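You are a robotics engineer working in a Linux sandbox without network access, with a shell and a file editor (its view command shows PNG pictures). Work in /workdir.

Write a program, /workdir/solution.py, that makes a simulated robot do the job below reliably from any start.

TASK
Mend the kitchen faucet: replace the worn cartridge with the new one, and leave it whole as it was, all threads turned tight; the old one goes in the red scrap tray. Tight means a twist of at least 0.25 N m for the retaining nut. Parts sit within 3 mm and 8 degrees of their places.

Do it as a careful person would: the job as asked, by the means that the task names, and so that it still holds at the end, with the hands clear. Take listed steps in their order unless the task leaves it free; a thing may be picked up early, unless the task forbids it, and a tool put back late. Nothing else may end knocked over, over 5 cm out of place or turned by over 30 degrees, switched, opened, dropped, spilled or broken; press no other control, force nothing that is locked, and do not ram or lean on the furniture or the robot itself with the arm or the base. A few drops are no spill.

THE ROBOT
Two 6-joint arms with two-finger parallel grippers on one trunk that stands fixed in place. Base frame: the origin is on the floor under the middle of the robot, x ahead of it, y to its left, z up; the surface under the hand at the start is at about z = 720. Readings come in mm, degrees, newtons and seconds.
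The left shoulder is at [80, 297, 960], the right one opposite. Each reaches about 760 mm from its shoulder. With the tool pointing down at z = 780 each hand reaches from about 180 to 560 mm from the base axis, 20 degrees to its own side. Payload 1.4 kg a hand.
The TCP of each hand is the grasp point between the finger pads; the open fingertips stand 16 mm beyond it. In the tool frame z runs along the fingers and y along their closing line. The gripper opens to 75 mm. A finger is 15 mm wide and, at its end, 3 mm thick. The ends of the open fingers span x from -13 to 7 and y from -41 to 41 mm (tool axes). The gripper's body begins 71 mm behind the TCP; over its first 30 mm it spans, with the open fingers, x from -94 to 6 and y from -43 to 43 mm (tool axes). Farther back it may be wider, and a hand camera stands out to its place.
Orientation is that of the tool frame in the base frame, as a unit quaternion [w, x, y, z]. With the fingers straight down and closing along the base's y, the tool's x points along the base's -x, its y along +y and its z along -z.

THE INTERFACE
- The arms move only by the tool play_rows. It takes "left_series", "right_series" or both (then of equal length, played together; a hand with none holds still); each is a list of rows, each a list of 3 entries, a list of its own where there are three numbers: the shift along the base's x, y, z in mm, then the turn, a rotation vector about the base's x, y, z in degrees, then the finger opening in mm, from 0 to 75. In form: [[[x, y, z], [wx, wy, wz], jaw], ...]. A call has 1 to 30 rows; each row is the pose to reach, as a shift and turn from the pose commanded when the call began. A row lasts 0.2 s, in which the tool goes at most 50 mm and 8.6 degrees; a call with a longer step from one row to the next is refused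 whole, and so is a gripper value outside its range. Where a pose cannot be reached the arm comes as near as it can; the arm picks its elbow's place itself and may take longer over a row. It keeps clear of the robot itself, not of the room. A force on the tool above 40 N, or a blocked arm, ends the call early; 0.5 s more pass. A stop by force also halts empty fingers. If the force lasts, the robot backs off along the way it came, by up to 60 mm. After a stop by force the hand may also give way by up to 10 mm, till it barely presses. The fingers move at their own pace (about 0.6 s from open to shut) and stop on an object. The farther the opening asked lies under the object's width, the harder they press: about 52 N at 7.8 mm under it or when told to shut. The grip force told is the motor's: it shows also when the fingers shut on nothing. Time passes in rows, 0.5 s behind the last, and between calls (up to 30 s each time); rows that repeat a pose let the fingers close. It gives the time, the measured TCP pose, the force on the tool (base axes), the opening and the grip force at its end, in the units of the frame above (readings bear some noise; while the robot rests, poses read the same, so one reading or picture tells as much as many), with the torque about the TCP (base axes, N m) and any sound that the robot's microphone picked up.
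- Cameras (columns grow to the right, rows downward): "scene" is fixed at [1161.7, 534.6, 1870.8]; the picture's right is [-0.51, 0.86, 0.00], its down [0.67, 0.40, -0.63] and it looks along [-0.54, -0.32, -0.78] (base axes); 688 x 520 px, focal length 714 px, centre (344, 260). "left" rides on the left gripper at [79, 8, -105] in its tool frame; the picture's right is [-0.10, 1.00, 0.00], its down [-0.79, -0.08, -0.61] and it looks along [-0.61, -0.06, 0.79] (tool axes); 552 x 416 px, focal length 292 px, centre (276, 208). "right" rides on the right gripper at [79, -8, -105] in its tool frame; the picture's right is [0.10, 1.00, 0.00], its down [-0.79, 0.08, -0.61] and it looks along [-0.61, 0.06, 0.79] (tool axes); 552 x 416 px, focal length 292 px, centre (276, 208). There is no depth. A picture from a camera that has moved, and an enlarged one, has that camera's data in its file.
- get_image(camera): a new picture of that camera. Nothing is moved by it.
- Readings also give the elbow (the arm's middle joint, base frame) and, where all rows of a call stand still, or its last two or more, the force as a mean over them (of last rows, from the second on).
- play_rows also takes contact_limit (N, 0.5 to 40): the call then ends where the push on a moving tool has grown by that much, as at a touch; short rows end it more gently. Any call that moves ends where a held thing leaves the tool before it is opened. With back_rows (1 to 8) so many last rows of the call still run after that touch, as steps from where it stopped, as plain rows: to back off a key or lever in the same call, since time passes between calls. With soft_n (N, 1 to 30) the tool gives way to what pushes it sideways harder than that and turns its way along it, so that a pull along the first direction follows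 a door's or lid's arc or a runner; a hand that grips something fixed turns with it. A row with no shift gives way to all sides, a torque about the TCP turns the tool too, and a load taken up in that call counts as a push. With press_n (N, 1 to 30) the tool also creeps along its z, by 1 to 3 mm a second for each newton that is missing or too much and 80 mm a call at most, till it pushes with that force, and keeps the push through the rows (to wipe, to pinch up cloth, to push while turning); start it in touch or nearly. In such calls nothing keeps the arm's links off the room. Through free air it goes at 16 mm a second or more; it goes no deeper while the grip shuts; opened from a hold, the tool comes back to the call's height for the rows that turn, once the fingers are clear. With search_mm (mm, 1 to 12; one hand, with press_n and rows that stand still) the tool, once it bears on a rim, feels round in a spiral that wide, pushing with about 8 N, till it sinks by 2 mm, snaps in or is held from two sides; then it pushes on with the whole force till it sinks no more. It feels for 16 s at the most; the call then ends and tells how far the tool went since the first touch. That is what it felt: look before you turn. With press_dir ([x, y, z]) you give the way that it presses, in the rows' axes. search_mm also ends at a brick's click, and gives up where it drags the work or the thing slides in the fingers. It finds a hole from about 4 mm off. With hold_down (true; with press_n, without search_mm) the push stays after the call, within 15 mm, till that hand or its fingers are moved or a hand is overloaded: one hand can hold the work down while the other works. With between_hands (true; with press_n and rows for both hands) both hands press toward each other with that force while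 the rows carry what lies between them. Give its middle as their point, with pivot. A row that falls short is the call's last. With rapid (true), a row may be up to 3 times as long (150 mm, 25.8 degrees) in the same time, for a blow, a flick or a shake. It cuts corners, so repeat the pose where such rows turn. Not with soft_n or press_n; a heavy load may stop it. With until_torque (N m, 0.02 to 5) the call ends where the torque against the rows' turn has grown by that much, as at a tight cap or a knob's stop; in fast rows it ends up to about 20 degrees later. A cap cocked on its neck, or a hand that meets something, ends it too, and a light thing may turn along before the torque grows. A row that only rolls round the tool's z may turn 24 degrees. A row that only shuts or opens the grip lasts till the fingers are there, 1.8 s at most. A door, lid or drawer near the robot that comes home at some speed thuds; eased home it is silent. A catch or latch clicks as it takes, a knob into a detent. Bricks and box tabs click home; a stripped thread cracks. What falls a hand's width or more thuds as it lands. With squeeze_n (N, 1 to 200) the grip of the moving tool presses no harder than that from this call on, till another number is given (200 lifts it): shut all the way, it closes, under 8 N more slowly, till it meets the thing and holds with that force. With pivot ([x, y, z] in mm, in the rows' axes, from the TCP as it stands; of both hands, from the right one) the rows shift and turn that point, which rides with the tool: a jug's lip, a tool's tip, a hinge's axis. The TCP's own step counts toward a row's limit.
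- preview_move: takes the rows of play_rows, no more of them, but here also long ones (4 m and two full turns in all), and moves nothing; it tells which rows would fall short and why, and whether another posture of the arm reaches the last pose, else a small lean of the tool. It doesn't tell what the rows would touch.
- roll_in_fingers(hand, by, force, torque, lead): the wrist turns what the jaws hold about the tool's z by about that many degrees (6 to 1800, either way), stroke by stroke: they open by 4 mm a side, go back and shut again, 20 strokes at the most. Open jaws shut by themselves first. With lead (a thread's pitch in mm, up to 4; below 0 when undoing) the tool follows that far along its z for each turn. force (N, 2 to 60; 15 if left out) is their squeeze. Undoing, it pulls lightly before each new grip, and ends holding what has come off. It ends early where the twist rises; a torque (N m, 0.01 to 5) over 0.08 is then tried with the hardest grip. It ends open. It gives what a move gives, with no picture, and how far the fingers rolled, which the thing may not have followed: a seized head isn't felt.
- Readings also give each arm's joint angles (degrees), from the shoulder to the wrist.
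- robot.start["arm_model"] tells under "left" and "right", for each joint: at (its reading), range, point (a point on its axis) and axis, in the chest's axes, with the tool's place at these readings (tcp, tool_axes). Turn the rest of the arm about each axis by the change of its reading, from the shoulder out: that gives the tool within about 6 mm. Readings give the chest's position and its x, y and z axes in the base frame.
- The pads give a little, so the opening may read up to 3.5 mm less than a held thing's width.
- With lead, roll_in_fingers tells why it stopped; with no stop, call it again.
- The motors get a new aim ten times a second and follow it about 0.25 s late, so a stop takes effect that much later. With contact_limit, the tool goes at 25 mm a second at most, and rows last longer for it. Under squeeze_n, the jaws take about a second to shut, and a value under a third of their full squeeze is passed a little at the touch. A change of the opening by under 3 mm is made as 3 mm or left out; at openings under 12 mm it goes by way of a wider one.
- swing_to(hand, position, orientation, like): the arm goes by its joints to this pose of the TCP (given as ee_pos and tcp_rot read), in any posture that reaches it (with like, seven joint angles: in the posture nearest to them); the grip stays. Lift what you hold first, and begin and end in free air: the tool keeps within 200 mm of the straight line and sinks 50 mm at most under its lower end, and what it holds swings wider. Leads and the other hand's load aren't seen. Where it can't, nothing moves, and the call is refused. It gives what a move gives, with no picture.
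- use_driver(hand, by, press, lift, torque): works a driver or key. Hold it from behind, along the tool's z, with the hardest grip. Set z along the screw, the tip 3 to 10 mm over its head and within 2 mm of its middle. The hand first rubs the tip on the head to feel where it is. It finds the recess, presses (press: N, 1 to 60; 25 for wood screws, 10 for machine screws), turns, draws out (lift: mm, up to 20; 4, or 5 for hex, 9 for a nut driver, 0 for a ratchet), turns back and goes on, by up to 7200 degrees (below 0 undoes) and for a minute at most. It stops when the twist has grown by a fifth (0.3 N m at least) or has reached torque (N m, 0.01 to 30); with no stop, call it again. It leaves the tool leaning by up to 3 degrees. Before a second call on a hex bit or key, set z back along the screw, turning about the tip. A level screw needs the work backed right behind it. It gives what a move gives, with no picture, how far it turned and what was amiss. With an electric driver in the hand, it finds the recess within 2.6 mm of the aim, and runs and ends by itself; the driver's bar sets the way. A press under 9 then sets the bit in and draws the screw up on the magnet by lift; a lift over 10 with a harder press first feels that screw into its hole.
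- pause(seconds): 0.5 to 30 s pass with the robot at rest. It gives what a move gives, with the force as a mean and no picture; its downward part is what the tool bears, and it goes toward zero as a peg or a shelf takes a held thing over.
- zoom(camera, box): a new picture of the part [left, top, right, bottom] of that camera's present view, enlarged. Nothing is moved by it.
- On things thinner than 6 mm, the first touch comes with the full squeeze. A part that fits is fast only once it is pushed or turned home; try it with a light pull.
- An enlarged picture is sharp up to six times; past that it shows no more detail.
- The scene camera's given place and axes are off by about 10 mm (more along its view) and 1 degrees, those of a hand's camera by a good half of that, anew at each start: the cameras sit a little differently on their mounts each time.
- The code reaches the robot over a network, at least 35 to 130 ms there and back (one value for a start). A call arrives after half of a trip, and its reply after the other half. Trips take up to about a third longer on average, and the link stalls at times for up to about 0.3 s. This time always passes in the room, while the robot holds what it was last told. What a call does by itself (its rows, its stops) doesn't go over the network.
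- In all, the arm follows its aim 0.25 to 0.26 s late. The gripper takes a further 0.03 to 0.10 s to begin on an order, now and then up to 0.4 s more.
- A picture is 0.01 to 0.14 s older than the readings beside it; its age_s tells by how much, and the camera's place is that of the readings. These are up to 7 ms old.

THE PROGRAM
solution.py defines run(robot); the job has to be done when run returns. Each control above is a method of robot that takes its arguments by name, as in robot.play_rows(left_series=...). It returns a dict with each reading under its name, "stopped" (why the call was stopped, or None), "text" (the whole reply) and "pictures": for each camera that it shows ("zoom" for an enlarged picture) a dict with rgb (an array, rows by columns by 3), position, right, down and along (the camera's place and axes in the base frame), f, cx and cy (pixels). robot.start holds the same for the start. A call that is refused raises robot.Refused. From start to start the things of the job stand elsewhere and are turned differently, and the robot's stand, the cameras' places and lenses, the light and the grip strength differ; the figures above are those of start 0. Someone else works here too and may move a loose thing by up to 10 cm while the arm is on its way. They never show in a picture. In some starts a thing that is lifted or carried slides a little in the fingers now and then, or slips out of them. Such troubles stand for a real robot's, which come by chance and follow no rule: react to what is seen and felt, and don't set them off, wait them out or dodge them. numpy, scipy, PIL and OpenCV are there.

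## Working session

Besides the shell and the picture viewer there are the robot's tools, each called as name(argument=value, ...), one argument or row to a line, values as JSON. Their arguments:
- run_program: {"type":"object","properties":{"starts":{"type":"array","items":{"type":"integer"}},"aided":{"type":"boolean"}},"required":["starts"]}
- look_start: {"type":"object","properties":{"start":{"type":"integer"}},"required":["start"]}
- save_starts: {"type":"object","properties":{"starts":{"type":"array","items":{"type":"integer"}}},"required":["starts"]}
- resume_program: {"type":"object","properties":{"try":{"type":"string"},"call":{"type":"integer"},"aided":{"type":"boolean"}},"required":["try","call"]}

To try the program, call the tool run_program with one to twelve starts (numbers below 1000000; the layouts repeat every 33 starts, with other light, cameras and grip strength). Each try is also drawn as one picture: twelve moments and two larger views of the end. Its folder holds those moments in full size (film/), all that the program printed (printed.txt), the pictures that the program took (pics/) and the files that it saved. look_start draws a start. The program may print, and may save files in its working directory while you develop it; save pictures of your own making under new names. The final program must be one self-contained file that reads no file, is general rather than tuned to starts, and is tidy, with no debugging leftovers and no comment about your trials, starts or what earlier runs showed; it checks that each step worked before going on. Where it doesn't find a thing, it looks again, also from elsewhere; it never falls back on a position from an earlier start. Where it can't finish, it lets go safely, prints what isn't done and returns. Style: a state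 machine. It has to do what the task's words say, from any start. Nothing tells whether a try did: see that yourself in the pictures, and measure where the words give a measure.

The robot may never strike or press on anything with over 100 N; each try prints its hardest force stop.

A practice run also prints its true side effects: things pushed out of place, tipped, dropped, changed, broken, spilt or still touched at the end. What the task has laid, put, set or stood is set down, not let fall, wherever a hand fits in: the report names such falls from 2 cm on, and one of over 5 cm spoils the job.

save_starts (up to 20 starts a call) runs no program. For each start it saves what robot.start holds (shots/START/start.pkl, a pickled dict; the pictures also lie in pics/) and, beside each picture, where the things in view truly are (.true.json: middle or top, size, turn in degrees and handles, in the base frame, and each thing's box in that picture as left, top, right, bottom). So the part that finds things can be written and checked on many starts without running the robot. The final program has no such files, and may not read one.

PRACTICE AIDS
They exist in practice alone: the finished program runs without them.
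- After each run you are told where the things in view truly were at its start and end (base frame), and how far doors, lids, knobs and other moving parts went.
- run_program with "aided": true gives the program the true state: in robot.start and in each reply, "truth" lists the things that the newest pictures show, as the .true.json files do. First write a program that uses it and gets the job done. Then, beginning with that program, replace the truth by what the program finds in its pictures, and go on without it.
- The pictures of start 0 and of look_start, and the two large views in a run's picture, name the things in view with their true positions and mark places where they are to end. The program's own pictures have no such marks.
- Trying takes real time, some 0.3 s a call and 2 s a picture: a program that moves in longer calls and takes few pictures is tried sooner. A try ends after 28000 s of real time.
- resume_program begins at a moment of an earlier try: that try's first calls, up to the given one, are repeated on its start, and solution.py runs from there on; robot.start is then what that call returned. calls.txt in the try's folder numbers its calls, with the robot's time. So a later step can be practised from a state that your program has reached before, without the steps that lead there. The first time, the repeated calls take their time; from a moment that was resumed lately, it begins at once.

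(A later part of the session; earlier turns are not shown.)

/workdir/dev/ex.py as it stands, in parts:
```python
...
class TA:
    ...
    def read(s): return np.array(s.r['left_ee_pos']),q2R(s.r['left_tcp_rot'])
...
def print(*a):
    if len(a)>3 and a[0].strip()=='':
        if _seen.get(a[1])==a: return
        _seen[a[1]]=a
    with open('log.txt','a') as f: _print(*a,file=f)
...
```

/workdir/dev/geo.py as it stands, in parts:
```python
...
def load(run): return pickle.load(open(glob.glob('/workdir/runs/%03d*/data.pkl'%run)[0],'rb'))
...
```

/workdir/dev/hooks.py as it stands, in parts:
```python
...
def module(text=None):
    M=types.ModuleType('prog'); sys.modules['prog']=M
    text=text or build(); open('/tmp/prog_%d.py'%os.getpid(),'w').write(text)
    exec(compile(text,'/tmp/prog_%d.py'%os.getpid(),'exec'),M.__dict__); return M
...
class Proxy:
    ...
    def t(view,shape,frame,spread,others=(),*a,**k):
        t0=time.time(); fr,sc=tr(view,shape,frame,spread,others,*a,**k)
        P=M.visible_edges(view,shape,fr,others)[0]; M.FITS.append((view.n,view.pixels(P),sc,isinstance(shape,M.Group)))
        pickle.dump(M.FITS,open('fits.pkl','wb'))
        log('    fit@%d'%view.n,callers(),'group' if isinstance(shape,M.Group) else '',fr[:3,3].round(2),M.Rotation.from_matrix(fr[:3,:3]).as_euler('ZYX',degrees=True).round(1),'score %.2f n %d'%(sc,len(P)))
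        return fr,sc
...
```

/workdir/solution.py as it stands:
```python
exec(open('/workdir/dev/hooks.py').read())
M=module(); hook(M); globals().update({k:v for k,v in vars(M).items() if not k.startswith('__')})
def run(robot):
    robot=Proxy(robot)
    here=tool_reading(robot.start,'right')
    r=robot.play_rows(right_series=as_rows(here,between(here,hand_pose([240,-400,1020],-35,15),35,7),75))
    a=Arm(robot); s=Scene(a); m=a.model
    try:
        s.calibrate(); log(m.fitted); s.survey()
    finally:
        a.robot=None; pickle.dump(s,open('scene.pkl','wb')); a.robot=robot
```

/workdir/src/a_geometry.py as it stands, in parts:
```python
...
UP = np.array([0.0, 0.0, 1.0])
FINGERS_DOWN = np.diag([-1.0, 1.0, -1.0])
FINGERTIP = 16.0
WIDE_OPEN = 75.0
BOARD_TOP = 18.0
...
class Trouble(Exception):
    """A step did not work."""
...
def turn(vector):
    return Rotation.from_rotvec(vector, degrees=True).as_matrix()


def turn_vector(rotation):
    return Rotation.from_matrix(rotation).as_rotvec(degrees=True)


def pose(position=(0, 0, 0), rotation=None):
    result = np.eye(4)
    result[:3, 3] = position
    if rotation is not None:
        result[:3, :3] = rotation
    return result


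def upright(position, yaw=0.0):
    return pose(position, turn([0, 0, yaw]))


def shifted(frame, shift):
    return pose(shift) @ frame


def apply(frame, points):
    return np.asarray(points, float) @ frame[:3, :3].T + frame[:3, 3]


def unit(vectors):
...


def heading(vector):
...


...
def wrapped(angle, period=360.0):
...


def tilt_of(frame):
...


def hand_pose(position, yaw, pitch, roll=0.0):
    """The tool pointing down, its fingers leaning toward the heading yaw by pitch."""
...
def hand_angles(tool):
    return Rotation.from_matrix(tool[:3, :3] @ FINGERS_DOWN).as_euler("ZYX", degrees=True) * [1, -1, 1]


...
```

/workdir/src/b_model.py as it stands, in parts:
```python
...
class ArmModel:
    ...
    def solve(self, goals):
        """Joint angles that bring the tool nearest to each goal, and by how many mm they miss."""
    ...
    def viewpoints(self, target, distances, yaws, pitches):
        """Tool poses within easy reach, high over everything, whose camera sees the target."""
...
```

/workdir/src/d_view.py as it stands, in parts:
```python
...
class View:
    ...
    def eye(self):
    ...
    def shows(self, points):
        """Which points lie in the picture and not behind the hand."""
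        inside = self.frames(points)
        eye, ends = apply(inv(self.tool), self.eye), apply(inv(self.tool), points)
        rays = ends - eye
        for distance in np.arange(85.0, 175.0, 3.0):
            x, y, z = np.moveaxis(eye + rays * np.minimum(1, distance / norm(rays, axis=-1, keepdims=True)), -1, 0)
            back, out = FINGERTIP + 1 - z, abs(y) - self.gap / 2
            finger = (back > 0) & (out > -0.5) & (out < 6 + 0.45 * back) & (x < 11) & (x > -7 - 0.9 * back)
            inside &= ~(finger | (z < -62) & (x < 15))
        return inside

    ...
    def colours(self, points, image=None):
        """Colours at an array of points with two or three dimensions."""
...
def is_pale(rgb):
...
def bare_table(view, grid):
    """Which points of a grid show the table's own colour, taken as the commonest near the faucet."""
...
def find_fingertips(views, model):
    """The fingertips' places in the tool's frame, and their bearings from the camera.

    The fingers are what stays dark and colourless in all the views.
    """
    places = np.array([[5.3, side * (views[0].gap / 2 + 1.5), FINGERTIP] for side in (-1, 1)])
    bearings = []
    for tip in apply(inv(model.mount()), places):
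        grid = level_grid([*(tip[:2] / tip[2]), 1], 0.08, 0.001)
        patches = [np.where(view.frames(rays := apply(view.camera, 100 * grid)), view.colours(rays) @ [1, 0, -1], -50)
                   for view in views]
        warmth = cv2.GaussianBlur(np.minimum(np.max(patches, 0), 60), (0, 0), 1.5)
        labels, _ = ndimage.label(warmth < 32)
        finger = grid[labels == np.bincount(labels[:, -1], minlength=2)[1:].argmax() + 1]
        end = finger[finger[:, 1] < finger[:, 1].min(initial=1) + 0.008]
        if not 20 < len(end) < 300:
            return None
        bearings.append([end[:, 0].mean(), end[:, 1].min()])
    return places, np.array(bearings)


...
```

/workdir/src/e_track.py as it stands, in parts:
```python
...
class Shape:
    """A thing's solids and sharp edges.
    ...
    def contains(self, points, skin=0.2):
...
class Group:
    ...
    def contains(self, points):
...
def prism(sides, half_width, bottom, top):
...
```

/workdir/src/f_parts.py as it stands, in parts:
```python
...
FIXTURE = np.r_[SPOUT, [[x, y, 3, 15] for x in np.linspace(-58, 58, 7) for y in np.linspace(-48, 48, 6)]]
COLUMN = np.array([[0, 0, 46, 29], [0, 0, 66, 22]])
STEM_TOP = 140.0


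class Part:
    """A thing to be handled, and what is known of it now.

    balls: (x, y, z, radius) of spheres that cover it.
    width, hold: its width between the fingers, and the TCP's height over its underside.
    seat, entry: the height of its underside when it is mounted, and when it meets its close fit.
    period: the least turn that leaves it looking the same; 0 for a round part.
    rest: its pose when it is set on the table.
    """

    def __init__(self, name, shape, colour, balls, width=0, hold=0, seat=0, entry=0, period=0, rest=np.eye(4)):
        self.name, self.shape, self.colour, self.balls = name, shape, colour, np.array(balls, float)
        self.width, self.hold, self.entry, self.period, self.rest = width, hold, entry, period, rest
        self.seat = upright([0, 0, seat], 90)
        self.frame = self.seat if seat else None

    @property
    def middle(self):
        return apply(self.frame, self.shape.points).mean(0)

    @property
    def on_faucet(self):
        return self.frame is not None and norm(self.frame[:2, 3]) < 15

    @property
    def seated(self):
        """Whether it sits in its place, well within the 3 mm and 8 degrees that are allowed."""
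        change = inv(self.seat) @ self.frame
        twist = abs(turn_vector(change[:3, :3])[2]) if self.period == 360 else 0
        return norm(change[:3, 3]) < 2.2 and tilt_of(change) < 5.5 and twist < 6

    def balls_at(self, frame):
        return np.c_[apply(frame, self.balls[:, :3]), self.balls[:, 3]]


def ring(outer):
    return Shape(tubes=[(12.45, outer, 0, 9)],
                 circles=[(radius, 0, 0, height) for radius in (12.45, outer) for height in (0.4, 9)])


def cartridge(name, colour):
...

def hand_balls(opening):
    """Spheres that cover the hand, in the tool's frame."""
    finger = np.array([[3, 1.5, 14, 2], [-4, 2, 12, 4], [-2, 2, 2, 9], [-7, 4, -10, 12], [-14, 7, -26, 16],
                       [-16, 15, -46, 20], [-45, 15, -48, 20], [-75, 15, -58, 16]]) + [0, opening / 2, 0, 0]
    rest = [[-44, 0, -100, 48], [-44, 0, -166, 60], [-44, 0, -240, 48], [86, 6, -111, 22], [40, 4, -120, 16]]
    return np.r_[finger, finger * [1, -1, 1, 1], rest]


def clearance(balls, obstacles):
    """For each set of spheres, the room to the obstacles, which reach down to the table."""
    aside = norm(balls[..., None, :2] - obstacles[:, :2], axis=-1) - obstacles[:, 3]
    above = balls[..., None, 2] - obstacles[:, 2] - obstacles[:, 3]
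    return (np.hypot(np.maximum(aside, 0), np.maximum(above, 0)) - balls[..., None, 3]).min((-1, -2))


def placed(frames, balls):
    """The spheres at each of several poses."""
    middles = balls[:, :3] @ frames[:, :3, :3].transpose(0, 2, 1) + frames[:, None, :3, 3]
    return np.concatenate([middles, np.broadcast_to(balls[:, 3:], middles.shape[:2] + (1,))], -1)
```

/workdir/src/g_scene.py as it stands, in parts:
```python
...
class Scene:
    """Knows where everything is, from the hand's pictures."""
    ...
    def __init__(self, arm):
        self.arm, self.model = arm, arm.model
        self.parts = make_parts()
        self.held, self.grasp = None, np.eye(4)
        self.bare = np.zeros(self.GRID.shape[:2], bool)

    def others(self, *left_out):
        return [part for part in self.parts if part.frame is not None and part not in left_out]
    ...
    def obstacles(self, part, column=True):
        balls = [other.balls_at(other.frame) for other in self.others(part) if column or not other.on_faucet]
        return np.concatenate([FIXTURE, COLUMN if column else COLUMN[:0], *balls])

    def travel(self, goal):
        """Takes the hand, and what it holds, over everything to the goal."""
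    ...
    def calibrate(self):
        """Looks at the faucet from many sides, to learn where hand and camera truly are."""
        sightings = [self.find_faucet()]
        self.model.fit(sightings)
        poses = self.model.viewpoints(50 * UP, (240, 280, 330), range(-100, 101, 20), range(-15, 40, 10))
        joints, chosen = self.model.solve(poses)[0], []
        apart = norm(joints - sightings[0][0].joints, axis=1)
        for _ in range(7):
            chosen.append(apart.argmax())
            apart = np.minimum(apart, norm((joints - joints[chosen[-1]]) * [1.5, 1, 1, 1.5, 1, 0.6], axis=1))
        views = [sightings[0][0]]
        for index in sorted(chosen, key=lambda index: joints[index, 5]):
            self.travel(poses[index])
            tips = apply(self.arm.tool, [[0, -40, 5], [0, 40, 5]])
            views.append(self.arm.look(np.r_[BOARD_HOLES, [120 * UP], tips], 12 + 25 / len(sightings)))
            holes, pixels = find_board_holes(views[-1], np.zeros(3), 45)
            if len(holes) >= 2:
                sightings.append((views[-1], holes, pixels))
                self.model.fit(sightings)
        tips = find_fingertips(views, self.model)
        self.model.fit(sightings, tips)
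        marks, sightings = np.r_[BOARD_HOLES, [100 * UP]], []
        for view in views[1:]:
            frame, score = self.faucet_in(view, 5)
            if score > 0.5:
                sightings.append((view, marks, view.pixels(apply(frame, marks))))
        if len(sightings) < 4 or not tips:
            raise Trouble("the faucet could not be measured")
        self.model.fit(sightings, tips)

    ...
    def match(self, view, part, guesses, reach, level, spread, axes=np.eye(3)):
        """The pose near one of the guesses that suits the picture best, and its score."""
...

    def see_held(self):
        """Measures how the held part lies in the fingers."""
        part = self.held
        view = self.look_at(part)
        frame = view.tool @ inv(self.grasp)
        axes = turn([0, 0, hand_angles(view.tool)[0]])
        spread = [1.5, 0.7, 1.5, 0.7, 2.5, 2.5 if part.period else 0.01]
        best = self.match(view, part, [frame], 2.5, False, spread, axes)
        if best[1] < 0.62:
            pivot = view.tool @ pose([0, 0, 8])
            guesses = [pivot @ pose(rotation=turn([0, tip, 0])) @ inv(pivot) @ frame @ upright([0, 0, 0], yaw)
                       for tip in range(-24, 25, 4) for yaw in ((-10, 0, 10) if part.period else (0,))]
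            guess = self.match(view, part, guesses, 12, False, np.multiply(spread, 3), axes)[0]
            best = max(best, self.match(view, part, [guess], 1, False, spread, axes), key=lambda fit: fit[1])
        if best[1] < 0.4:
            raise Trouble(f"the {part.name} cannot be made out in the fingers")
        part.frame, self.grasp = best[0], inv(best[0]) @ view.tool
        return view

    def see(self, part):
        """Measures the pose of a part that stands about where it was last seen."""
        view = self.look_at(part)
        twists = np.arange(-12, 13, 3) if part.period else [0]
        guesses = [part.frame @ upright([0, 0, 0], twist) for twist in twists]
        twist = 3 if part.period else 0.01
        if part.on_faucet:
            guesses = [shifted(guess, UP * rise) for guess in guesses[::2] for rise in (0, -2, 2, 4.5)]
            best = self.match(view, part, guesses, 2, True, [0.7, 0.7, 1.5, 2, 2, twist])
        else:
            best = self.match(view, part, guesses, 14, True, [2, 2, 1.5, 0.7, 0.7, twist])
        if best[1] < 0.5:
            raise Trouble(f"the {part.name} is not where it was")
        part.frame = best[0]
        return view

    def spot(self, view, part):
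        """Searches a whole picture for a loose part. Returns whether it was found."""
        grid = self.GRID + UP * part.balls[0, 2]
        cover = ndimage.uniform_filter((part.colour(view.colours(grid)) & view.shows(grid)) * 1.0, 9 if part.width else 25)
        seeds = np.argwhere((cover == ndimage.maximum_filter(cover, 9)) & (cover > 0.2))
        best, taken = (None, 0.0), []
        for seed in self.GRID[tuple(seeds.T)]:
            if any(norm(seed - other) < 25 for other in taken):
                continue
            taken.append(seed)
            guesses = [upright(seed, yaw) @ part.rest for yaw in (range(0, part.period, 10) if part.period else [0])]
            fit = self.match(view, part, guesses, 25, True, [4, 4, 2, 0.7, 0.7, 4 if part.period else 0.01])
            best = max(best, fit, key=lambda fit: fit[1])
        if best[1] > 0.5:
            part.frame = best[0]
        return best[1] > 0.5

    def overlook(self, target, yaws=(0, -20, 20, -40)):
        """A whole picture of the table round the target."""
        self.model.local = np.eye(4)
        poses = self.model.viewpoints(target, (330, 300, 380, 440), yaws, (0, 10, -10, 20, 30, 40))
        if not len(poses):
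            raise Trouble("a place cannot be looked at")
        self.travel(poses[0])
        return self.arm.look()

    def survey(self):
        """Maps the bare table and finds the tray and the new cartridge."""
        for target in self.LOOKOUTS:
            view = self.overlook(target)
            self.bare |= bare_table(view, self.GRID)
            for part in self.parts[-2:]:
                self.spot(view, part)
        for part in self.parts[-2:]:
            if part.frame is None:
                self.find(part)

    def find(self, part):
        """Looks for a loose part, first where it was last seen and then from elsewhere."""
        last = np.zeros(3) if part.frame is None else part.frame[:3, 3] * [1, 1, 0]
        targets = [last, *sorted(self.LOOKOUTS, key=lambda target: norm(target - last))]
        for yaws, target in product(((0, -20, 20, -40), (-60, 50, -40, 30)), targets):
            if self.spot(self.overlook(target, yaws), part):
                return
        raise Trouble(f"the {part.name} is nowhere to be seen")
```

View /workdir/tmp/m.png

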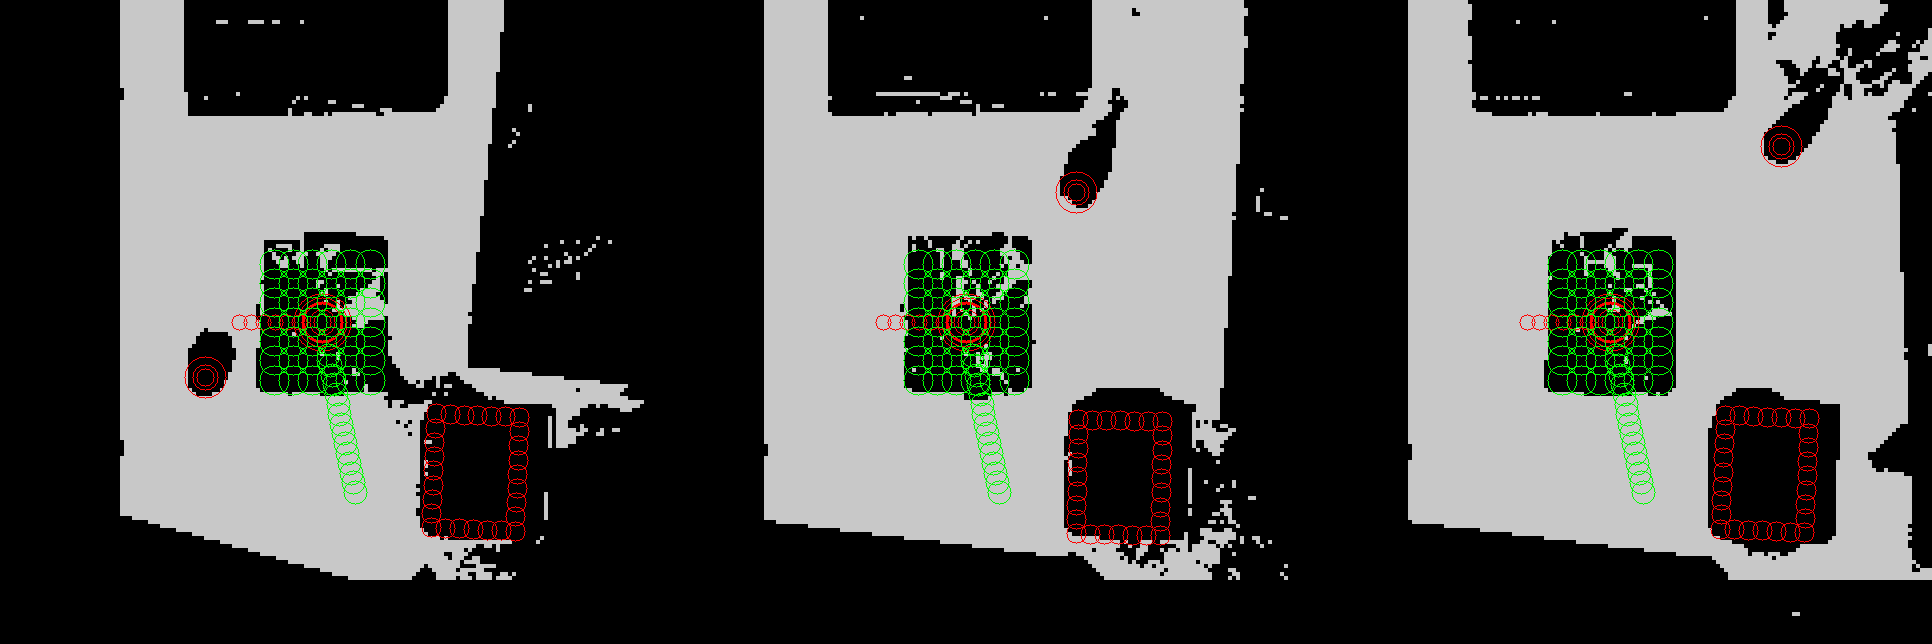

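```bash
cd /workdir; python - <<'E'
import re
def sub(f,a,b,cnt=1):
    s=open(f).read(); assert a in s,(f,a); open(f,'w').write(s.replace(a,b,cnt))
f='src/a_geometry.py'
sub(f,"FINGERTIP = 16.0\n","FINGERTIP = np.array([5.3, 0.0, 16.0])\nPAD = np.array([1.0, 0.0, 11.0])\n")
f='src/d_view.py'
sub(f,"back, out = FINGERTIP + 1 - z,","back, out = FINGERTIP[2] + 1 - z,")
sub(f,"places = np.array([[5.3, side * (views[0].gap / 2 + 1.5), FINGERTIP] for side in (-1, 1)])","places = FINGERTIP + np.array([[0, side * (views[0].gap / 2 + 1.5), 0] for side in (-1, 1)])")
f='src/f_parts.py'
s=open(f).read()
a=s.index('class Part:'); b=s.index('def hand_balls')
s=s[:a]+'''class Part:
    """A thing to be handled, and what is known of it now.

    balls: (x, y, z, radius) of spheres that cover it.
    width, tips: its width between the fingers, and the fingertips' height over its underside.
    sides: the headings, in its own frame, from which the hand can take it.
    seat, entry: the height of its underside when it is mounted, and when it meets its close fit.
    period: the least turn that leaves it looking the same; 0 for a round part.
    rest: its pose when it is set on the table.
    """

    def __init__(self, name, shape, colour, balls, width=0, tips=0, sides=range(0, 360, 10), seat=0, entry=0,
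                 period=0, rest=np.eye(4)):
        self.name, self.shape, self.colour, self.balls = name, shape, colour, np.array(balls, float)
        self.width, self.opening = width, min(width + 20, WIDE_OPEN)
        self.entry, self.period, self.rest = entry, period, rest
        self.seat = upright([0, 0, seat], 90)
        self.frame = self.seat if seat else None
        self.grasps = np.array([[hand_pose([0, 0, 0], yaw, pitch) for pitch in range(0, 61, 4)] for yaw in sides])
        self.grasps[..., :2, 3] = -self.grasps[..., :2, :3] @ PAD
        self.grasps[..., 2, 3] = tips - self.grasps[..., 2, :3] @ FINGERTIP

    @property
    def keyed(self):
        return self.period == 360

    @property
    def on_faucet(self):
        return self.frame is not None and norm(self.frame[:2, 3]) < 15

    @property
    def seated(self):
        """Whether it sits in its place, well within the 3 mm and 8 degrees that are allowed."""
        change = inv(self.seat) @ self.frame
        twist = abs(turn_vector(change[:3, :3])[2]) if self.keyed else 0
        return norm(change[:3, 3]) < 2.2 and tilt_of(change) < 5.5 and twist < 6.5

    def balls_at(self, frame):
        return np.c_[apply(frame, self.balls[:, :3]), self.balls[:, 3]]


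def ring(name, colour, radius, seat):
    shape = Shape(tubes=[(12.45, radius, 0, 9)],
                  circles=[(edge, 0, 0, height) for edge in (12.45, radius) for height in (0.4, 9)])
    return Part(name, shape, colour, [[0, 0, -8, radius]], width=2 * radius, tips=2.2, seat=seat, entry=NECK_TOP)


def cartridge(name, colour):
    shape = Shape(tubes=[(0, 17.47, 1, 34), (0, 11.95, 34, 55)],
                  circles=[(17.47, 0, 0, 2), (17.47, 0, 0, 34.3), (11.95, 0, 0, 34.3), (11.95, 0, 0, 55.3)],
                  blocks=[prism(4, 5.8, 55.3, 79.8), bar(17, 20.5, 3.5, 21.5, 34)])
    return Part(name, shape, colour, [[0, 0, 17, 21], [0, 0, 45, 13], [0, 0, 71, 9]],
                width=24, tips=38, seat=60, entry=88, period=360)


def make_parts():
    """The mounted parts from the top down, the new cartridge and the tray."""
    lever = Shape(tubes=[(0, 17.95, 0, 22), (0, 15, 22, 26)],
                  circles=[(18, 0, 0, 0), (18, 0, 0, 21.8), (15.1, 0, 0, 26)],
                  blocks=[bar(16, 89.6, 6.8, 14.2, 21.1, rise=12.5)])
    dome = Shape(tubes=[(22, 28, 0, 40), (12.5, 24, 40, 45), (12.5, 26, 36, 42)],
                 circles=[(27.8, 0, 0, 0), (24.1, 0, 0, 45), (12.3, 0, 0, 45)])
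    nut = Shape(circles=[(13, 0, 0, 25)], blocks=[prism(12, 24.27, 0.5, 22), prism(12, 24.27, 22, 24.95)])
    tray = Shape(blocks=[bar(-64.5, 64.5, 49.5, 0, 35)])
    rim = [[x, y, 25, 10] for x in np.linspace(-57, 57, 9) for y in np.linspace(-42, 42, 7)
           if abs(x) == 57 or abs(y) == 42]
    new = cartridge("new cartridge", is_blue)
    new.frame = None
    return [Part("lever", lever, is_pale, [[0, 0, 8, 19]] + [[x, 0, 15 + x / 6, 8] for x in range(23, 90, 12)],
                 width=36, tips=4, sides=range(145, 216, 5), seat=121.3, entry=STEM_TOP, period=360,
                 rest=pose([18, 0, 0], turn([0, 18.4, 0])) @ pose([-18, 0, 0])),
            Part("dome", dome, is_pale, [[0, 0, 17, 29]], width=56, tips=17, seat=74, entry=106),
            ring("limit ring", is_red, 18.9, 106),
            Part("nut", nut, is_brass, [[0, 0, 1, 25]], width=49.4, tips=6, sides=range(0, 360, 30), seat=81,
                 entry=103, period=30),
            ring("nylon ring", is_pale, 19.47, 94),
            cartridge("worn cartridge", is_olive), new, Part("scrap tray", tray, is_red, rim, period=180)]


'''+s[b:]
s=s.replace("STEM_TOP = 140.0\n","NECK_TOP, STEM_TOP = 115.0, 140.0\nTRAY_FLOOR = 4.0\n")
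open(f,'w').write(s)

f='src/g_scene.py'
s=open(f).read()
a=s.index('        poses = self.model.viewpoints(50 * UP'); b=s.index('            tips = apply(self.arm.tool')
s=s[:a]+'''        views = [sightings[0][0]]
        for _ in range(7):
            poses = self.model.viewpoints(50 * UP, (240, 280, 330), range(-100, 101, 20), range(-15, 40, 10))
            apart = self.model.solve(poses)[0][:, None] - [view.joints for view in views]
            self.travel(poses[norm(apart * [1.5, 1, 1, 1.5, 1, 0.6], axis=2).min(1).argmax()])
'''+s[b:]
s=s.replace('''        self.bare = np.zeros(self.GRID.shape[:2], bool)
''','''        self.bare = np.zeros(self.GRID.shape[:2], bool)
        self.leaflet = np.zeros((0, 4))
''')
s=s.replace("np.concatenate([FIXTURE, COLUMN if column else COLUMN[:0], *balls])","np.concatenate([FIXTURE, COLUMN if column else COLUMN[:0], self.leaflet, *balls])")
a=s.index('    def survey(self):'); b=s.index('    def find(self, part):')
s=s[:a]+'''    def survey(self):
        """Maps the bare table and the leaflet, and finds the tray and the new cartridge."""
        views = [self.overlook(target) for target in self.LOOKOUTS]
        self.bare = np.any([bare_table(view, self.GRID) for view in views], 0)
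        pale = np.any([is_pale(view.colours(self.GRID)) & view.shows(self.GRID) for view in views], 0)
        paper = (ndimage.uniform_filter(pale * 1.0, 9) > 0.4) & ~self.bare & (norm(self.GRID, axis=2) > 120)
        depth = 4 * ndimage.distance_transform_edt(ndimage.binary_opening(paper, np.ones((9, 9))))[::3, ::3]
        self.leaflet = np.c_[self.GRID[::3, ::3][depth > 0, :2], np.minimum(2.75 * depth[depth > 0], 265) - 25,
                             np.full((depth > 0).sum(), 6)]
        for part in self.parts[-2:]:
            if not self.spot(views, part):
                self.find(part)

'''+s[b:]
a=s.index('    def spot(self, view, part):'); b=s.index('    def overlook(')
s=s[:a]+'''    def spot(self, views, part):
        """Searches whole pictures for a loose part. Returns whether it was found."""
        grid, best = self.GRID + UP * max(part.balls[0, 2], 6), (None, 0.0)
        table = ndimage.binary_fill_holes(ndimage.binary_dilation(self.bare, iterations=5))
        for view in views:
            cover = ndimage.uniform_filter((part.colour(view.colours(grid)) & view.shows(grid)) * 1.0,
                                           9 if part.width else 25)
            taken = []
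            for seed in self.GRID[(cover == ndimage.maximum_filter(cover, 9)) & (cover > 0.2) & table]:
                if any(norm(seed - other) < 25 for other in taken):
                    continue
                taken.append(seed)
                guesses = [upright(seed, yaw) @ part.rest for yaw in range(0, max(part.period, 1), 10)]
                fit = self.match(view, part, guesses, 25, True, [4, 4, 2, 0.7, 0.7, 4 if part.period else 0.01])
                best = max(best, (self.key_found(view, part, fit[0]), fit[1]), key=lambda fit: fit[1])
        if best[1] > 0.5:
            part.frame = best[0]
        return best[1] > 0.5

'''+s[b:]
s=s.replace("if self.spot(self.overlook(target, yaws), part):","if self.spot([self.overlook(target, yaws)], part):")
s=s.replace('''    def see_held(self):''','''    def key_found(self, view, part, frame):
        """Turns a cartridge's pose by quarters, so that its key lies where the picture shows it."""
        if "cartridge" not in part.name:
            return frame
        probes = np.array([[[19, 0, 0], [17.5, 9, 0], [17.5, -9, 0]] + height * UP for height in (26, 30, 33.5)])
        frames, signs = [frame @ upright([0, 0, 0], yaw) for yaw in range(0, 360, 90)], []
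        for turned in frames:
            points = apply(turned, probes)
            sights = points[:, 0, None] + unit(view.eye - points[:, :1]) * np.arange(7.0, 70.0, 2.0)[:, None]
            seen = view.shows(points).all(1) & ~part.shape.contains(apply(inv(turned), sights)).any(1)
            pale = is_pale(view.colours(points, view.smooth))
            signs.append(((pale[:, 0] & ~pale[:, 1:].all(1)) * 1.0 - ~pale[:, 0]) @ seen)
        return frames[np.argmax(signs)]

    def see_held(self):''')
s=s.replace('''            raise Trouble(f"the {part.name} is not where it was")
        part.frame = best[0]
''','''            raise Trouble(f"the {part.name} is not where it was")
        part.frame = self.key_found(view, part, best[0])
''')
open(f,'w').write(s)
E
cat > src/h_plan.py <<'E'
# ---------------------------------------------------------------- choosing grasps and places

class Planner:
    """Chooses among hand poses by their effort: a sum of what makes each one awkward."""

    REGRASP = 14.0

    def __init__(self, scene):
        self.scene, self.model = scene, scene.model

    def effort(self, tools, part, on_faucet):
        """The effort of each tool pose; infinite where it is out of reach or too near to something."""
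        shape, tools = tools.shape[:-2], tools.reshape(-1, 4, 4)
        balls = placed(tools, hand_balls(part.opening))
        heights = balls[..., 2] - balls[..., 3]
        room = np.minimum(clearance(balls, self.scene.obstacles(part, not on_faucet)), heights[:, -5:].min(1) - 4)
        possible = (room > 1) & (heights.min(1) > -1) & (tools[:, 2, 2] < -0.4)
        ease = np.zeros(len(tools))
        if possible.any():
            lifted = shifted(tools[possible], UP * (65 if on_faucet else 10))
            ease[possible] = np.minimum(self.model.ease(tools[possible]), self.model.ease(lifted) + 4)
        yaw, pitch, roll = hand_angles(tools).T
        aside = wrapped(yaw - heading((tools[:, :3, 3] - self.model.shoulder).T))
        effort = ((np.maximum(25 - ease, 0) / 6) ** 2 + (np.maximum(18 - room, 0) / 4) ** 2
                  + (aside / 45) ** 2 + ((pitch - 14) / 12) ** 2 + (roll / 20) ** 2)
        return np.where(ease > 4, effort, np.inf).reshape(shape)

    def grasp(self, part, goal=None):
        """The best way to take a part, with the pose where it is to go in mind."""
        effort = self.effort(part.frame @ part.grasps, part, part.on_faucet)
        if goal is not None:
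            later = self.effort(goal @ part.grasps, part, goal is part.seat)
            later = later if part.keyed and goal is part.seat else later.min(0)
            effort = effort + np.minimum(later, later.min() + self.REGRASP)
        if not np.isfinite(effort.min()):
            raise Trouble(f"the hand cannot get at the {part.name}")
        return part.grasps[np.unravel_index(effort.argmin(), effort.shape)]

    def turned(self, goal):
        """The goal of the held part, turned to suit the hand; None if it is better taken anew."""
        part = self.scene.held
        yaws = [0] if part.keyed and goal is part.seat else range(0, 360, 10)
        frames = np.array([goal @ upright([0, 0, 0], yaw) for yaw in yaws])
        effort = self.effort(frames @ self.scene.grasp, part, goal is part.seat)
        least = self.effort(goal @ part.grasps, part, goal is part.seat).min()
        return frames[effort.argmin()] if effort.min() < least + self.REGRASP + 6 else None

    def parking(self):
        """The best pose for the held part on the bare table."""
        scene, part = self.scene, self.scene.held
        free = 4 * ndimage.distance_transform_edt(scene.bare)
        spots = scene.GRID[::4, ::4][free[::4, ::4] > part.balls[0, 3] + 12]
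        yaws = np.arange(-180, 180, 20)
        frames = np.array([upright([0, 0, 0], 90 + yaw) @ part.rest for yaw in yaws] * len(spots))
        frames[:, :3, 3] += np.repeat(spots, len(yaws), 0)
        balls = placed(frames, part.balls)
        cells = np.clip(np.round((balls[..., :2] - scene.GRID[0, 0, :2]) / 4).astype(int), 0, len(free) - 1)
        margin = (free[cells[..., 0], cells[..., 1]] - balls[..., 3]).min(1)
        room = clearance(balls * [1, 1, 0, 1], scene.obstacles(part) * [1, 1, 0, 1] + [0, 0, 1, 0])
        effort = ((np.maximum(34 - margin, 0) / 8) ** 2 + (np.maximum(36 - room, 0) / 6) ** 2
                  + np.minimum(room, 120) / 60 + part.keyed * (np.tile(yaws, len(spots)) / 60) ** 2)
        possible = (margin > 12) & (room > 12)
        effort[possible] += self.effort(frames[possible] @ scene.grasp, part, False)
        effort[~possible] = np.inf
        if not np.isfinite(effort.min(initial=np.inf)):
            raise Trouble(f"there is no place to put the {part.name}")
        return frames[effort.argmin()]

    def sweep(self, nut):
        """Poses on the nut, 10 degrees apart and counter-clockwise, that make up the best stroke."""
        bearing = heading(-self.model.shoulder)
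        first = 30 * round((bearing - 90 - heading(nut.frame[:3, 0])) / 30) + heading(nut.frame[:3, 0])
        tools = np.array([upright([0, 0, nut.seat[2, 3] + 3], first + yaw) @ nut.grasps[0] for yaw in range(0, 181, 10)])
        effort = self.effort(tools, nut, True)
        strokes = [(effort[start:start + steps + 1, pitch].max() + 60 / steps, start, steps, pitch)
                   for steps in (3, 6, 9, 12) for start in range(0, 19 - steps, 3) for pitch in range(tools.shape[1])]
        least, start, steps, pitch = min(strokes)
        if not np.isfinite(least):
            raise Trouble("the hand cannot turn the nut")
        return tools[start:start + steps + 1, pitch]


E
cat > tmp/plan.py <<'E'
exec(open('/workdir/dev/hooks.py').read())
M=module(); globals().update({k:v for k,v in vars(M).items() if not k.startswith('__')})
class R: pass
for s in [int(a) for a in sys.argv[1:]] or range(20):
    r=R(); r.start=pickle.load(open(f'shots/{s}/start.pkl','rb'))
    T={t['name']:t for c in ('scene','left','right') for t in json.load(open(f'shots/{s}/pics/000_{c}.true.json'))['things']}
    F=np.r_[T['dome cover']['centre'][:2],720]
    a=Arm(r); S=Scene(a); P=Planner(S); a.model.fitted[:3]=F
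    lever,dome,limit,nut,nylon,worn,new,tray=S.parts
    new.frame=upright(np.r_[T['new cartridge']['centre'][:2],720]-F,T['new cartridge']['yaw']-90)
    tray.frame=upright(np.r_[T['scrap tray']['centre'][:2],720]-F,T['scrap tray']['yaw'])
    G=S.GRID; x,y=G[...,0],G[...,1]
    L=T['faucet leaflet']; Lf=upright(np.r_[L['centre'][:2],720]-F,L['yaw']); q=apply(inv(Lf),G)
    paper=(abs(q[...,0])<210)&(abs(q[...,1])<96.5); q2=apply(inv(tray.frame),G)
    S.bare=(x>-220)&(y<200)&~((x>200)&(abs(y)<135))&~((abs(x)<78)&(abs(y)<64))&~(q[...,1]>-96.5)&~((abs(q2[...,0])<72)&(abs(q2[...,1])<56))&(norm(G-new.frame[:3,3],axis=2)>25)
    depth=4*ndimage.distance_transform_edt(paper)[::3,::3]
    S.leaflet=np.c_[G[::3,::3][depth>0,:2],np.minimum(2.75*depth[depth>0],265)-25,np.full((depth>0).sum(),6)]
    print('start',s,'F',F[:2],'new',new.frame[:2,3],T['new cartridge']['yaw'],'tray',tray.frame[:2,3]); t0=time.time()
    def d(T,part,on): return '%s e%.0f c%.1f'%(hand_angles(T).round().astype(int)[:2].tolist(),a.model.ease([T])[0],P.effort(T[None],part,on)[0])
    def pick(part,goal):
        g=P.grasp(part,goal); S.held,S.grasp=part,g; return d(part.frame@g,part,part.on_faucet)
    def park(part):
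        f=P.parking(); part.frame=f; S.held=None; return ' park %s %s'%(f[:2,3].round().astype(int).tolist(),d(f@S.grasp,part,False))
    try:
        for part in S.parts[:5]:
            if part is nut:
                w=P.sweep(nut); print('   sweep',d(w[0],nut,True),d(w[-1],nut,True))
            o=pick(part,None)+park(part)
            if part in(lever,nylon) or len(sys.argv)>1: print('  ',part.name,o)
        goal=shifted(tray.frame,4*UP); o=pick(worn,goal); f=P.turned(goal); print('   worn',o,d(f@S.grasp,worn,False)); worn.frame=f
        for part in [new]+S.parts[4::-1]:
            o=''
            for k in range(3):
                o+=' pick '+pick(part,part.seat); f=P.turned(part.seat)
                if f is not None: o+=' seat '+d(f@S.grasp,part,True); part.frame=f; break
                o+=park(part)
            if part in(new,lever) or len(sys.argv)>1: print('  ',part.name,o)
    except Trouble as e: print('   TROUBLE',e)
    print('   t %.0f'%(time.time()-t0))
E
sed -i 's/return Rotation.from_matrix(tool\[:3, :3\] @ FINGERS_DOWN)/return Rotation.from_matrix(tool[..., :3, :3] @ FINGERS_DOWN)/' src/a_geometry.py
python tmp/plan.py 0 11
```

```text
start 0 F [480. 120.] new [-55. 113.] 15.0 tray [-150. -150.]
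   lever [-55, 16] e36 c0.5 park [128, 49] [-30, 31] e38 c2.4
   dome [-20, 12] e39 c0.0 park [-144, 112] [-20, 12] e39 c0.0
   limit ring [-20, 12] e36 c0.0 park [16, 144] [0, 12] e57 c0.0
   sweep [-90, 16] e33 c2.3 [30, 16] e38 c1.4
   nut [-30, 12] e39 c0.1 park [-176, 32] [70, 12] e16 c10.0
   nylon ring [-20, 12] e38 c0.0 park [-96, 160] [80, 12] e34 c5.6
   worn [-20, 16] e45 c0.0 [-63, 16] e59 c0.2
   new cartridge  pick [-105, 12] e22 c4.6 seat [60, 12] e26 c5.5
   nylon ring  pick [10, 12] e50 c0.1 seat [-20, 12] e38 c0.0
   nut  pick [-80, 32] e27 c3.5 seat [-20, 32] e66 c2.3
   limit ring  pick [0, 12] e57 c0.0 seat [-20, 12] e36 c0.0
   dome  pick [-10, 12] e39 c0.0 seat [-20, 12] e39 c0.0
   lever  pick [-31, 27] e28 c1.6 seat [-55, 12] e30 c1.2
   t 17
start 11 F [530.  70.] new [ -24. -151.] -58.0 tray [-150. -150.]
   lever [-55, 24] e38 c1.1 park [-128, 49] [-28, 38] e37 c4.6
   dome [-30, 20] e40 c0.3 park [0, 128] [-10, 20] e62 c0.3
   limit ring [-30, 20] e38 c0.3 park [-96, 144] [-10, 20] e56 c0.3
   sweep [-90, 32] e33 c4.4 [30, 32] e40 c3.8
   nut [-30, 20] e41 c0.3 park [80, 144] [-10, 20] e27 c0.3
   nylon ring [-30, 20] e40 c0.3 park [-176, -240] [-90, 20] e23 c0.8
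   worn [-30, 20] e39 c0.3 [-63, 20] e54 c0.4
   new cartridge  pick [-28, 28] e28 c1.4 park [112, 80] [-10, 28] e16 c3.4 pick [-10, 32] e31 c2.3 park [128, 80] [-10, 32] e18 c3.5 pick [-10, 36] e32 c3.4 park [128, 80] [-30, 36] e29 c3.5
   nylon ring  pick [-80, 20] e26 c0.5 seat [-30, 20] e40 c0.3
   nut  pick [-10, 28] e47 c1.5 seat [-30, 28] e58 c1.4
   limit ring  pick [-10, 20] e56 c0.3 seat [-30, 20] e38 c0.3
   dome  pick [-10, 20] e62 c0.3 seat [-30, 20] e40 c0.3
   lever  pick [-28, 38] e37 c4.6 seat [-55, 24] e38 c1.1
   t 31
```

```bash
cd /workdir; python - <<'E'
def sub(f,a,b,cnt=1):
    s=open(f).read(); assert a in s,(f,a); open(f,'w').write(s.replace(a,b,cnt))
f='src/h_plan.py'
sub(f,"""(np.maximum(34 - margin, 0) / 8) ** 2 + (np.maximum(36 - room, 0) / 6) ** 2
                  + np.minimum(room, 120) / 60 + part.keyed * (np.tile(yaws, len(spots)) / 60) ** 2)""","""(np.maximum(30 - margin, 0) / 7) ** 2 + (np.maximum(30 - room, 0) / 6) ** 2
                  + np.minimum(room, 120) / 60 + part.keyed * (np.tile(yaws, len(spots)) / 25) ** 2)""")
f='src/f_parts.py'
s=open(f).read(); a=s.index('def clearance'); b=s.index('def placed')
s=s[:a]+'''def clearance(balls, obstacles):
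    """For each set of spheres, the room to the obstacles, which reach down to the table."""
    x, y, z, radius = np.moveaxis(balls, -1, 0).astype(np.float32)
    room = np.full(x.shape, np.inf, np.float32)
    for at_x, at_y, at_z, size in obstacles.tolist():
        aside = np.maximum(np.sqrt((x - at_x) ** 2 + (y - at_y) ** 2) - size, 0)
        room = np.minimum(room, aside ** 2 + np.maximum(z - at_z - size, 0) ** 2)
    return (np.sqrt(room) - radius).min(-1)


'''+s[b:]
open(f,'w').write(s)
E
python tmp/plan.py
```

```text
start 0 F [480. 120.] new [-55. 113.] 15.0 tray [-150. -150.]
   lever [-55, 16] e36 c0.5 park [-160, 33] [-50, 31] e31 c2.7
   sweep [-90, 16] e33 c2.3 [30, 16] e38 c1.4
   nylon ring [-20, 12] e38 c0.0 park [-112, 80] [20, 12] e50 c4.2
   worn [-20, 16] e45 c0.0 [-63, 16] e59 c0.2
   new cartridge  pick [-105, 12] e22 c4.6 seat [60, 12] e26 c5.5
   lever  pick [-50, 31] e31 c2.7 seat [-55, 16] e36 c0.5
   t 8
start 1 F [430. 120.] new [  -6. -124.] -120.0 tray [-150. -150.]
   lever [-55, 12] e38 c0.4 park [64, -191] [-51, 27] e28 c1.5
   sweep [-90, 12] e39 c2.1 [30, 12] e40 c1.6
   nylon ring [-30, 12] e45 c0.0 park [-128, 80] [-10, 12] e33 c0.1
   worn [-30, 16] e51 c0.0 [-63, 16] e63 c0.1
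   new cartridge  pick [0, 12] e41 c0.8 seat [-60, 12] e42 c0.6
   lever  pick [-51, 27] e28 c1.5 seat [-55, 12] e38 c0.4
   t 10
start 2 F [530. 170.] new [ 124. -111.] -60.0 tray [-150. -150.]
   lever [-55, 20] e35 c1.0 park [0, -207] [-49, 35] e40 c3.4
   sweep [-60, 16] e34 c1.0 [30, 16] e34 c1.1
   nylon ring [-20, 16] e39 c0.0 park [-176, 144] [-20, 16] e37 c0.6
   worn [-20, 16] e39 c0.0 [-63, 16] e58 c0.4
   new cartridge  pick [-10, 40] e24 c4.8 park [80, 112] [-70, 40] e27 c7.0 pick [20, 20] e27 c0.5 seat [-40, 20] e44 c0.6
   lever  pick [-49, 35] e40 c3.4 seat [-55, 20] e35 c1.0
   t 14
start 3 F [530. 220.] new [ 168. -144.] -36.0 tray [-150. -150.]
   lever [-55, 20] e35 c1.3 park [16, -191] [-49, 35] e46 c3.6
   sweep [-60, 16] e35 c1.3 [30, 16] e38 c0.8
   nylon ring [-10, 16] e42 c0.0 park [-176, 144] [-30, 16] e40 c0.9
   worn [-10, 16] e41 c0.0 [-63, 16] e62 c0.5
   new cartridge  pick [-16, 48] e22 c8.3 park [80, -112] [-80, 48] e26 c9.9 pick [10, 28] e24 c1.8 seat [-70, 28] e40 c3.2
   lever  pick [-50, 31] e38 c2.5 seat [-55, 16] e30 c2.0
   t 13
start 4 F [430. 120.] new [  41. -162.] 8.0 tray [-150. -150.]
   lever [-55, 12] e38 c0.4 park [-128, 49] [-51, 27] e29 c1.8
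   sweep [-90, 12] e39 c2.1 [30, 12] e40 c1.6
   nylon ring [-30, 12] e45 c0.0 park [-32, -144] [-10, 12] e49 c0.7
   worn [-30, 16] e51 c0.0 [-63, 16] e63 c0.1
   new cartridge  pick [-112, 24] e21 c3.9 seat [60, 24] e26 c4.5
   lever  pick [-51, 27] e29 c1.8 seat [-55, 12] e38 c0.4
   t 9
start 5 F [430. 120.] new [ 82. -91.] 135.0 tray [-150. -150.]
   lever [-55, 12] e38 c0.4 park [0, -207] [-51, 27] e52 c1.5
   sweep [-90, 12] e39 c2.1 [30, 12] e40 c1.6
   nylon ring [-30, 12] e45 c0.0 park [-128, 80] [-10, 12] e33 c0.1
   worn [-30, 16] e51 c0.0 [-63, 16] e63 c0.1
   new cartridge  pick [-55, 16] e32 c0.3 seat [-10, 16] e50 c0.2
   lever  pick [-52, 23] e43 c0.9 seat [-55, 8] e32 c0.8
   t 12
start 6 F [530. 220.] new [ 139. -104.] -84.0 tray [-150. -150.]
   lever [-55, 20] e35 c1.3 park [-144, 33] [-49, 35] e46 c4.3
   sweep [-60, 16] e35 c1.3 [30, 16] e38 c0.8
   nylon ring [-10, 16] e42 c0.0 park [80, 112] [10, 16] e16 c2.3
   worn [-10, 16] e41 c0.0 [-63, 16] e62 c0.5
   new cartridge  pick [16, 44] e24 c6.9 seat [-80, 44] e38 c8.7
   lever  pick [-49, 35] e46 c4.3 seat [-55, 20] e35 c1.3
   t 11
start 7 F [530. 170.] new [ 111. -107.] -28.0 tray [-150. -150.]
   lever [-55, 20] e35 c1.0 park [16, -191] [-49, 35] e36 c3.5
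   sweep [-60, 16] e34 c1.0 [30, 16] e34 c1.1
   nylon ring [-20, 16] e39 c0.0 park [-176, 144] [-20, 16] e37 c0.6
   worn [-20, 16] e39 c0.0 [-63, 16] e58 c0.4
   new cartridge  pick [-18, 36] e24 c3.9 park [80, 112] [-70, 36] e24 c5.7 pick [30, 20] e25 c0.8 seat [-70, 20] e34 c1.7
   lever  pick [-49, 35] e36 c3.5 seat [-55, 20] e35 c1.0
   t 14
start 8 F [530. 120.] new [ -39. -155.] 146.0 tray [-150. -150.]
   lever [-55, 20] e33 c1.0 park [-144, 33] [-49, 35] e44 c3.7
   sweep [-60, 20] e39 c1.0 [30, 20] e34 c1.6
   nylon ring [-20, 16] e36 c0.0 park [-176, 160] [-20, 16] e37 c0.2
   worn [-20, 16] e36 c0.0 [-63, 16] e53 c0.3
   new cartridge  pick [-44, 20] e32 c0.3 seat [-10, 20] e43 c0.3
   lever  pick [-49, 35] e44 c3.7 seat [-55, 20] e33 c1.0
   t 12
start 9 F [430. 120.] new [  80. -139.] -135.0 tray [-150. -150.]
   lever [-55, 12] e38 c0.4 park [-16, -191] [-51, 27] e61 c1.5
   sweep [-90, 12] e39 c2.1 [30, 12] e40 c1.6
   nylon ring [-30, 12] e45 c0.0 park [-128, 80] [-10, 12] e33 c0.1
   worn [-30, 16] e51 c0.0 [-63, 16] e63 c0.1
   new cartridge  pick [-5, 20] e24 c0.7 seat [-50, 20] e55 c0.5
   lever  pick [-52, 23] e54 c0.9 seat [-55, 8] e32 c0.8
   t 9
start 10 F [430. 120.] new [ 130. -116.] -127.0 tray [-150. -150.]
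   lever [-55, 12] e38 c0.4 park [-32, -207] [-51, 27] e62 c1.5
   sweep [-90, 12] e39 c2.1 [30, 12] e40 c1.6
   nylon ring [-30, 12] e45 c0.0 park [-128, 80] [-10, 12] e33 c0.1
   worn [-30, 16] e51 c0.0 [-63, 16] e63 c0.1
   new cartridge  pick [-7, 28] e28 c1.6 seat [-60, 28] e63 c1.9
   lever  pick [-52, 23] e55 c0.9 seat [-55, 8] e32 c0.8
   t 9
start 11 F [530.  70.] new [ -24. -151.] -58.0 tray [-150. -150.]
   lever [-55, 24] e38 c1.1 park [-144, 33] [-48, 38] e43 c4.8
   sweep [-90, 32] e33 c4.4 [30, 32] e40 c3.8
   nylon ring [-30, 20] e40 c0.3 park [-176, 160] [-10, 20] e34 c0.3
   worn [-30, 20] e39 c0.3 [-63, 20] e54 c0.4
   new cartridge  pick [-28, 28] e28 c1.4 park [16, -96] [-50, 28] e28 c1.5 pick [10, 32] e22 c3.5 seat [-90, 32] e31 c4.7
   lever  pick [-48, 38] e43 c4.8 seat [-55, 24] e38 c1.1
   t 15
start 12 F [430. 170.] new [ 170. -170.] -115.0 tray [-150. -150.]
   lever [-55, 12] e39 c0.7 park [16, -207] [-51, 27] e59 c1.5
   sweep [-90, 12] e40 c2.5 [30, 12] e44 c1.2
   nylon ring [-20, 12] e47 c0.0 park [128, 80] [0, 12] e40 c0.0
   worn [-20, 16] e53 c0.0 [-63, 16] e55 c0.2
   new cartridge  pick [-5, 36] e24 c3.7 seat [-70, 36] e56 c4.7
   lever  pick [-52, 23] e52 c0.9 seat [-55, 8] e34 c0.9
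   t 10
start 13 F [480.  70.] new [ 121. -170.] 16.0 tray [ -19. -137.]
   lever [-55, 16] e34 c0.5 park [-144, -207] [-50, 31] e65 c2.3
   sweep [-90, 20] e34 c2.1 [30, 20] e36 c2.0
   nylon ring [-30, 16] e41 c0.0 park [-160, 144] [-10, 16] e32 c0.1
   worn [-30, 20] e48 c0.3 [-25, 20] e32 c0.4
   new cartridge  pick [-64, 52] e20 c12.9 park [144, 144] [60, 52] e18 c15.7 pick [-30, 24] e25 c0.9 seat [10, 24] e48 c1.4
   lever  pick [-50, 31] e65 c2.3 seat [-55, 16] e34 c0.5
   t 13
start 14 F [430. 120.] new [ 194. -176.] -112.0 tray [  31. -145.]
   lever [-55, 12] e38 c0.4 park [-96, -207] [-51, 27] e70 c1.5
   sweep [-90, 12] e39 c2.1 [30, 12] e40 c1.6
   nylon ring [-30, 12] e45 c0.0 park [80, 128] [-10, 12] e54 c0.0
   worn [-30, 16] e51 c0.0 [-50, 16] e39 c0.2
   new cartridge  pick [-32, 44] e17 c8.3 seat [-100, 44] e30 c9.0
   lever  pick [-52, 23] e68 c0.9 seat [-55, 8] e32 c0.8
   t 10
start 15 F [480. 120.] new [ 111. -104.] 176.0 tray [-150. -150.]
   lever [-55, 16] e36 c0.5 park [0, -191] [-50, 31] e45 c2.3
   sweep [-90, 16] e33 c2.3 [30, 16] e38 c1.4
   nylon ring [-20, 12] e38 c0.0 park [-160, 144] [0, 12] e33 c0.1
   worn [-20, 16] e45 c0.0 [-63, 16] e59 c0.2
   new cartridge  pick [-14, 32] e28 c2.4 seat [-10, 32] e67 c2.3
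   lever  pick [-51, 27] e36 c1.5 seat [-55, 12] e30 c1.2
   t 12
start 16 F [480. 120.] new [ 195. -180.] -159.0 tray [-150. -150.]
   lever [-55, 16] e36 c0.5 park [0, -191] [-50, 31] e45 c2.3
   sweep [-90, 16] e33 c2.3 [30, 16] e38 c1.4
   nylon ring [-20, 12] e38 c0.0 park [-160, 144] [0, 12] e33 c0.1
   worn [-20, 16] e45 c0.0 [-63, 16] e59 c0.2
   new cartridge  pick [-29, 56] e11 c17.9 seat [-50, 56] e45 c12.6
   lever  pick [-51, 27] e36 c1.5 seat [-55, 12] e30 c1.2
   t 11
start 17 F [430. 170.] new [-100.   98.] 98.0 tray [-150. -150.]
   lever [-55, 12] e39 c0.7 park [-16, -191] [-51, 27] e67 c1.5
   sweep [-90, 12] e40 c2.5 [30, 12] e44 c1.2
   nylon ring [-20, 12] e47 c0.0 park [128, 80] [0, 12] e40 c0.0
   worn [-20, 16] e53 c0.0 [-63, 16] e55 c0.2
   new cartridge  pick [-52, 12] e38 c1.0 seat [30, 12] e42 c1.2
   lever  pick [-52, 23] e64 c0.9 seat [-55, 8] e34 c0.9
   t 8
start 18 F [480. 120.] new [  42. -208.] 71.0 tray [-150. -150.]
   lever [-55, 16] e36 c0.5 park [-160, 33] [-50, 31] e31 c2.7
   sweep [-90, 16] e33 c2.3 [30, 16] e38 c1.4
   nylon ring [-20, 12] e38 c0.0 park [-16, 144] [0, 12] e62 c0.0
   worn [-20, 16] e45 c0.0 [-63, 16] e59 c0.2
   new cartridge  pick [-59, 32] e25 c2.4 seat [50, 32] e35 c4.9
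   lever  pick [-50, 31] e31 c2.7 seat [-55, 16] e36 c0.5
   t 12
start 19 F [480. 120.] new [139. -44.] 112.0 tray [  47. -158.]
   lever [-55, 16] e36 c0.5 park [-160, -175] [-50, 31] e59 c2.3
   sweep [-90, 16] e33 c2.3 [30, 16] e38 c1.4
   nylon ring [-20, 12] e38 c0.0 park [-16, 144] [0, 12] e62 c0.0
   worn [-20, 24] e59 c0.7 [-26, 24] e22 c1.0
   new cartridge  pick [-48, 32] e22 c2.8 seat [20, 32] e59 c3.2
   lever  pick [-51, 27] e64 c1.5 seat [-55, 12] e30 c1.2
   t 12
```

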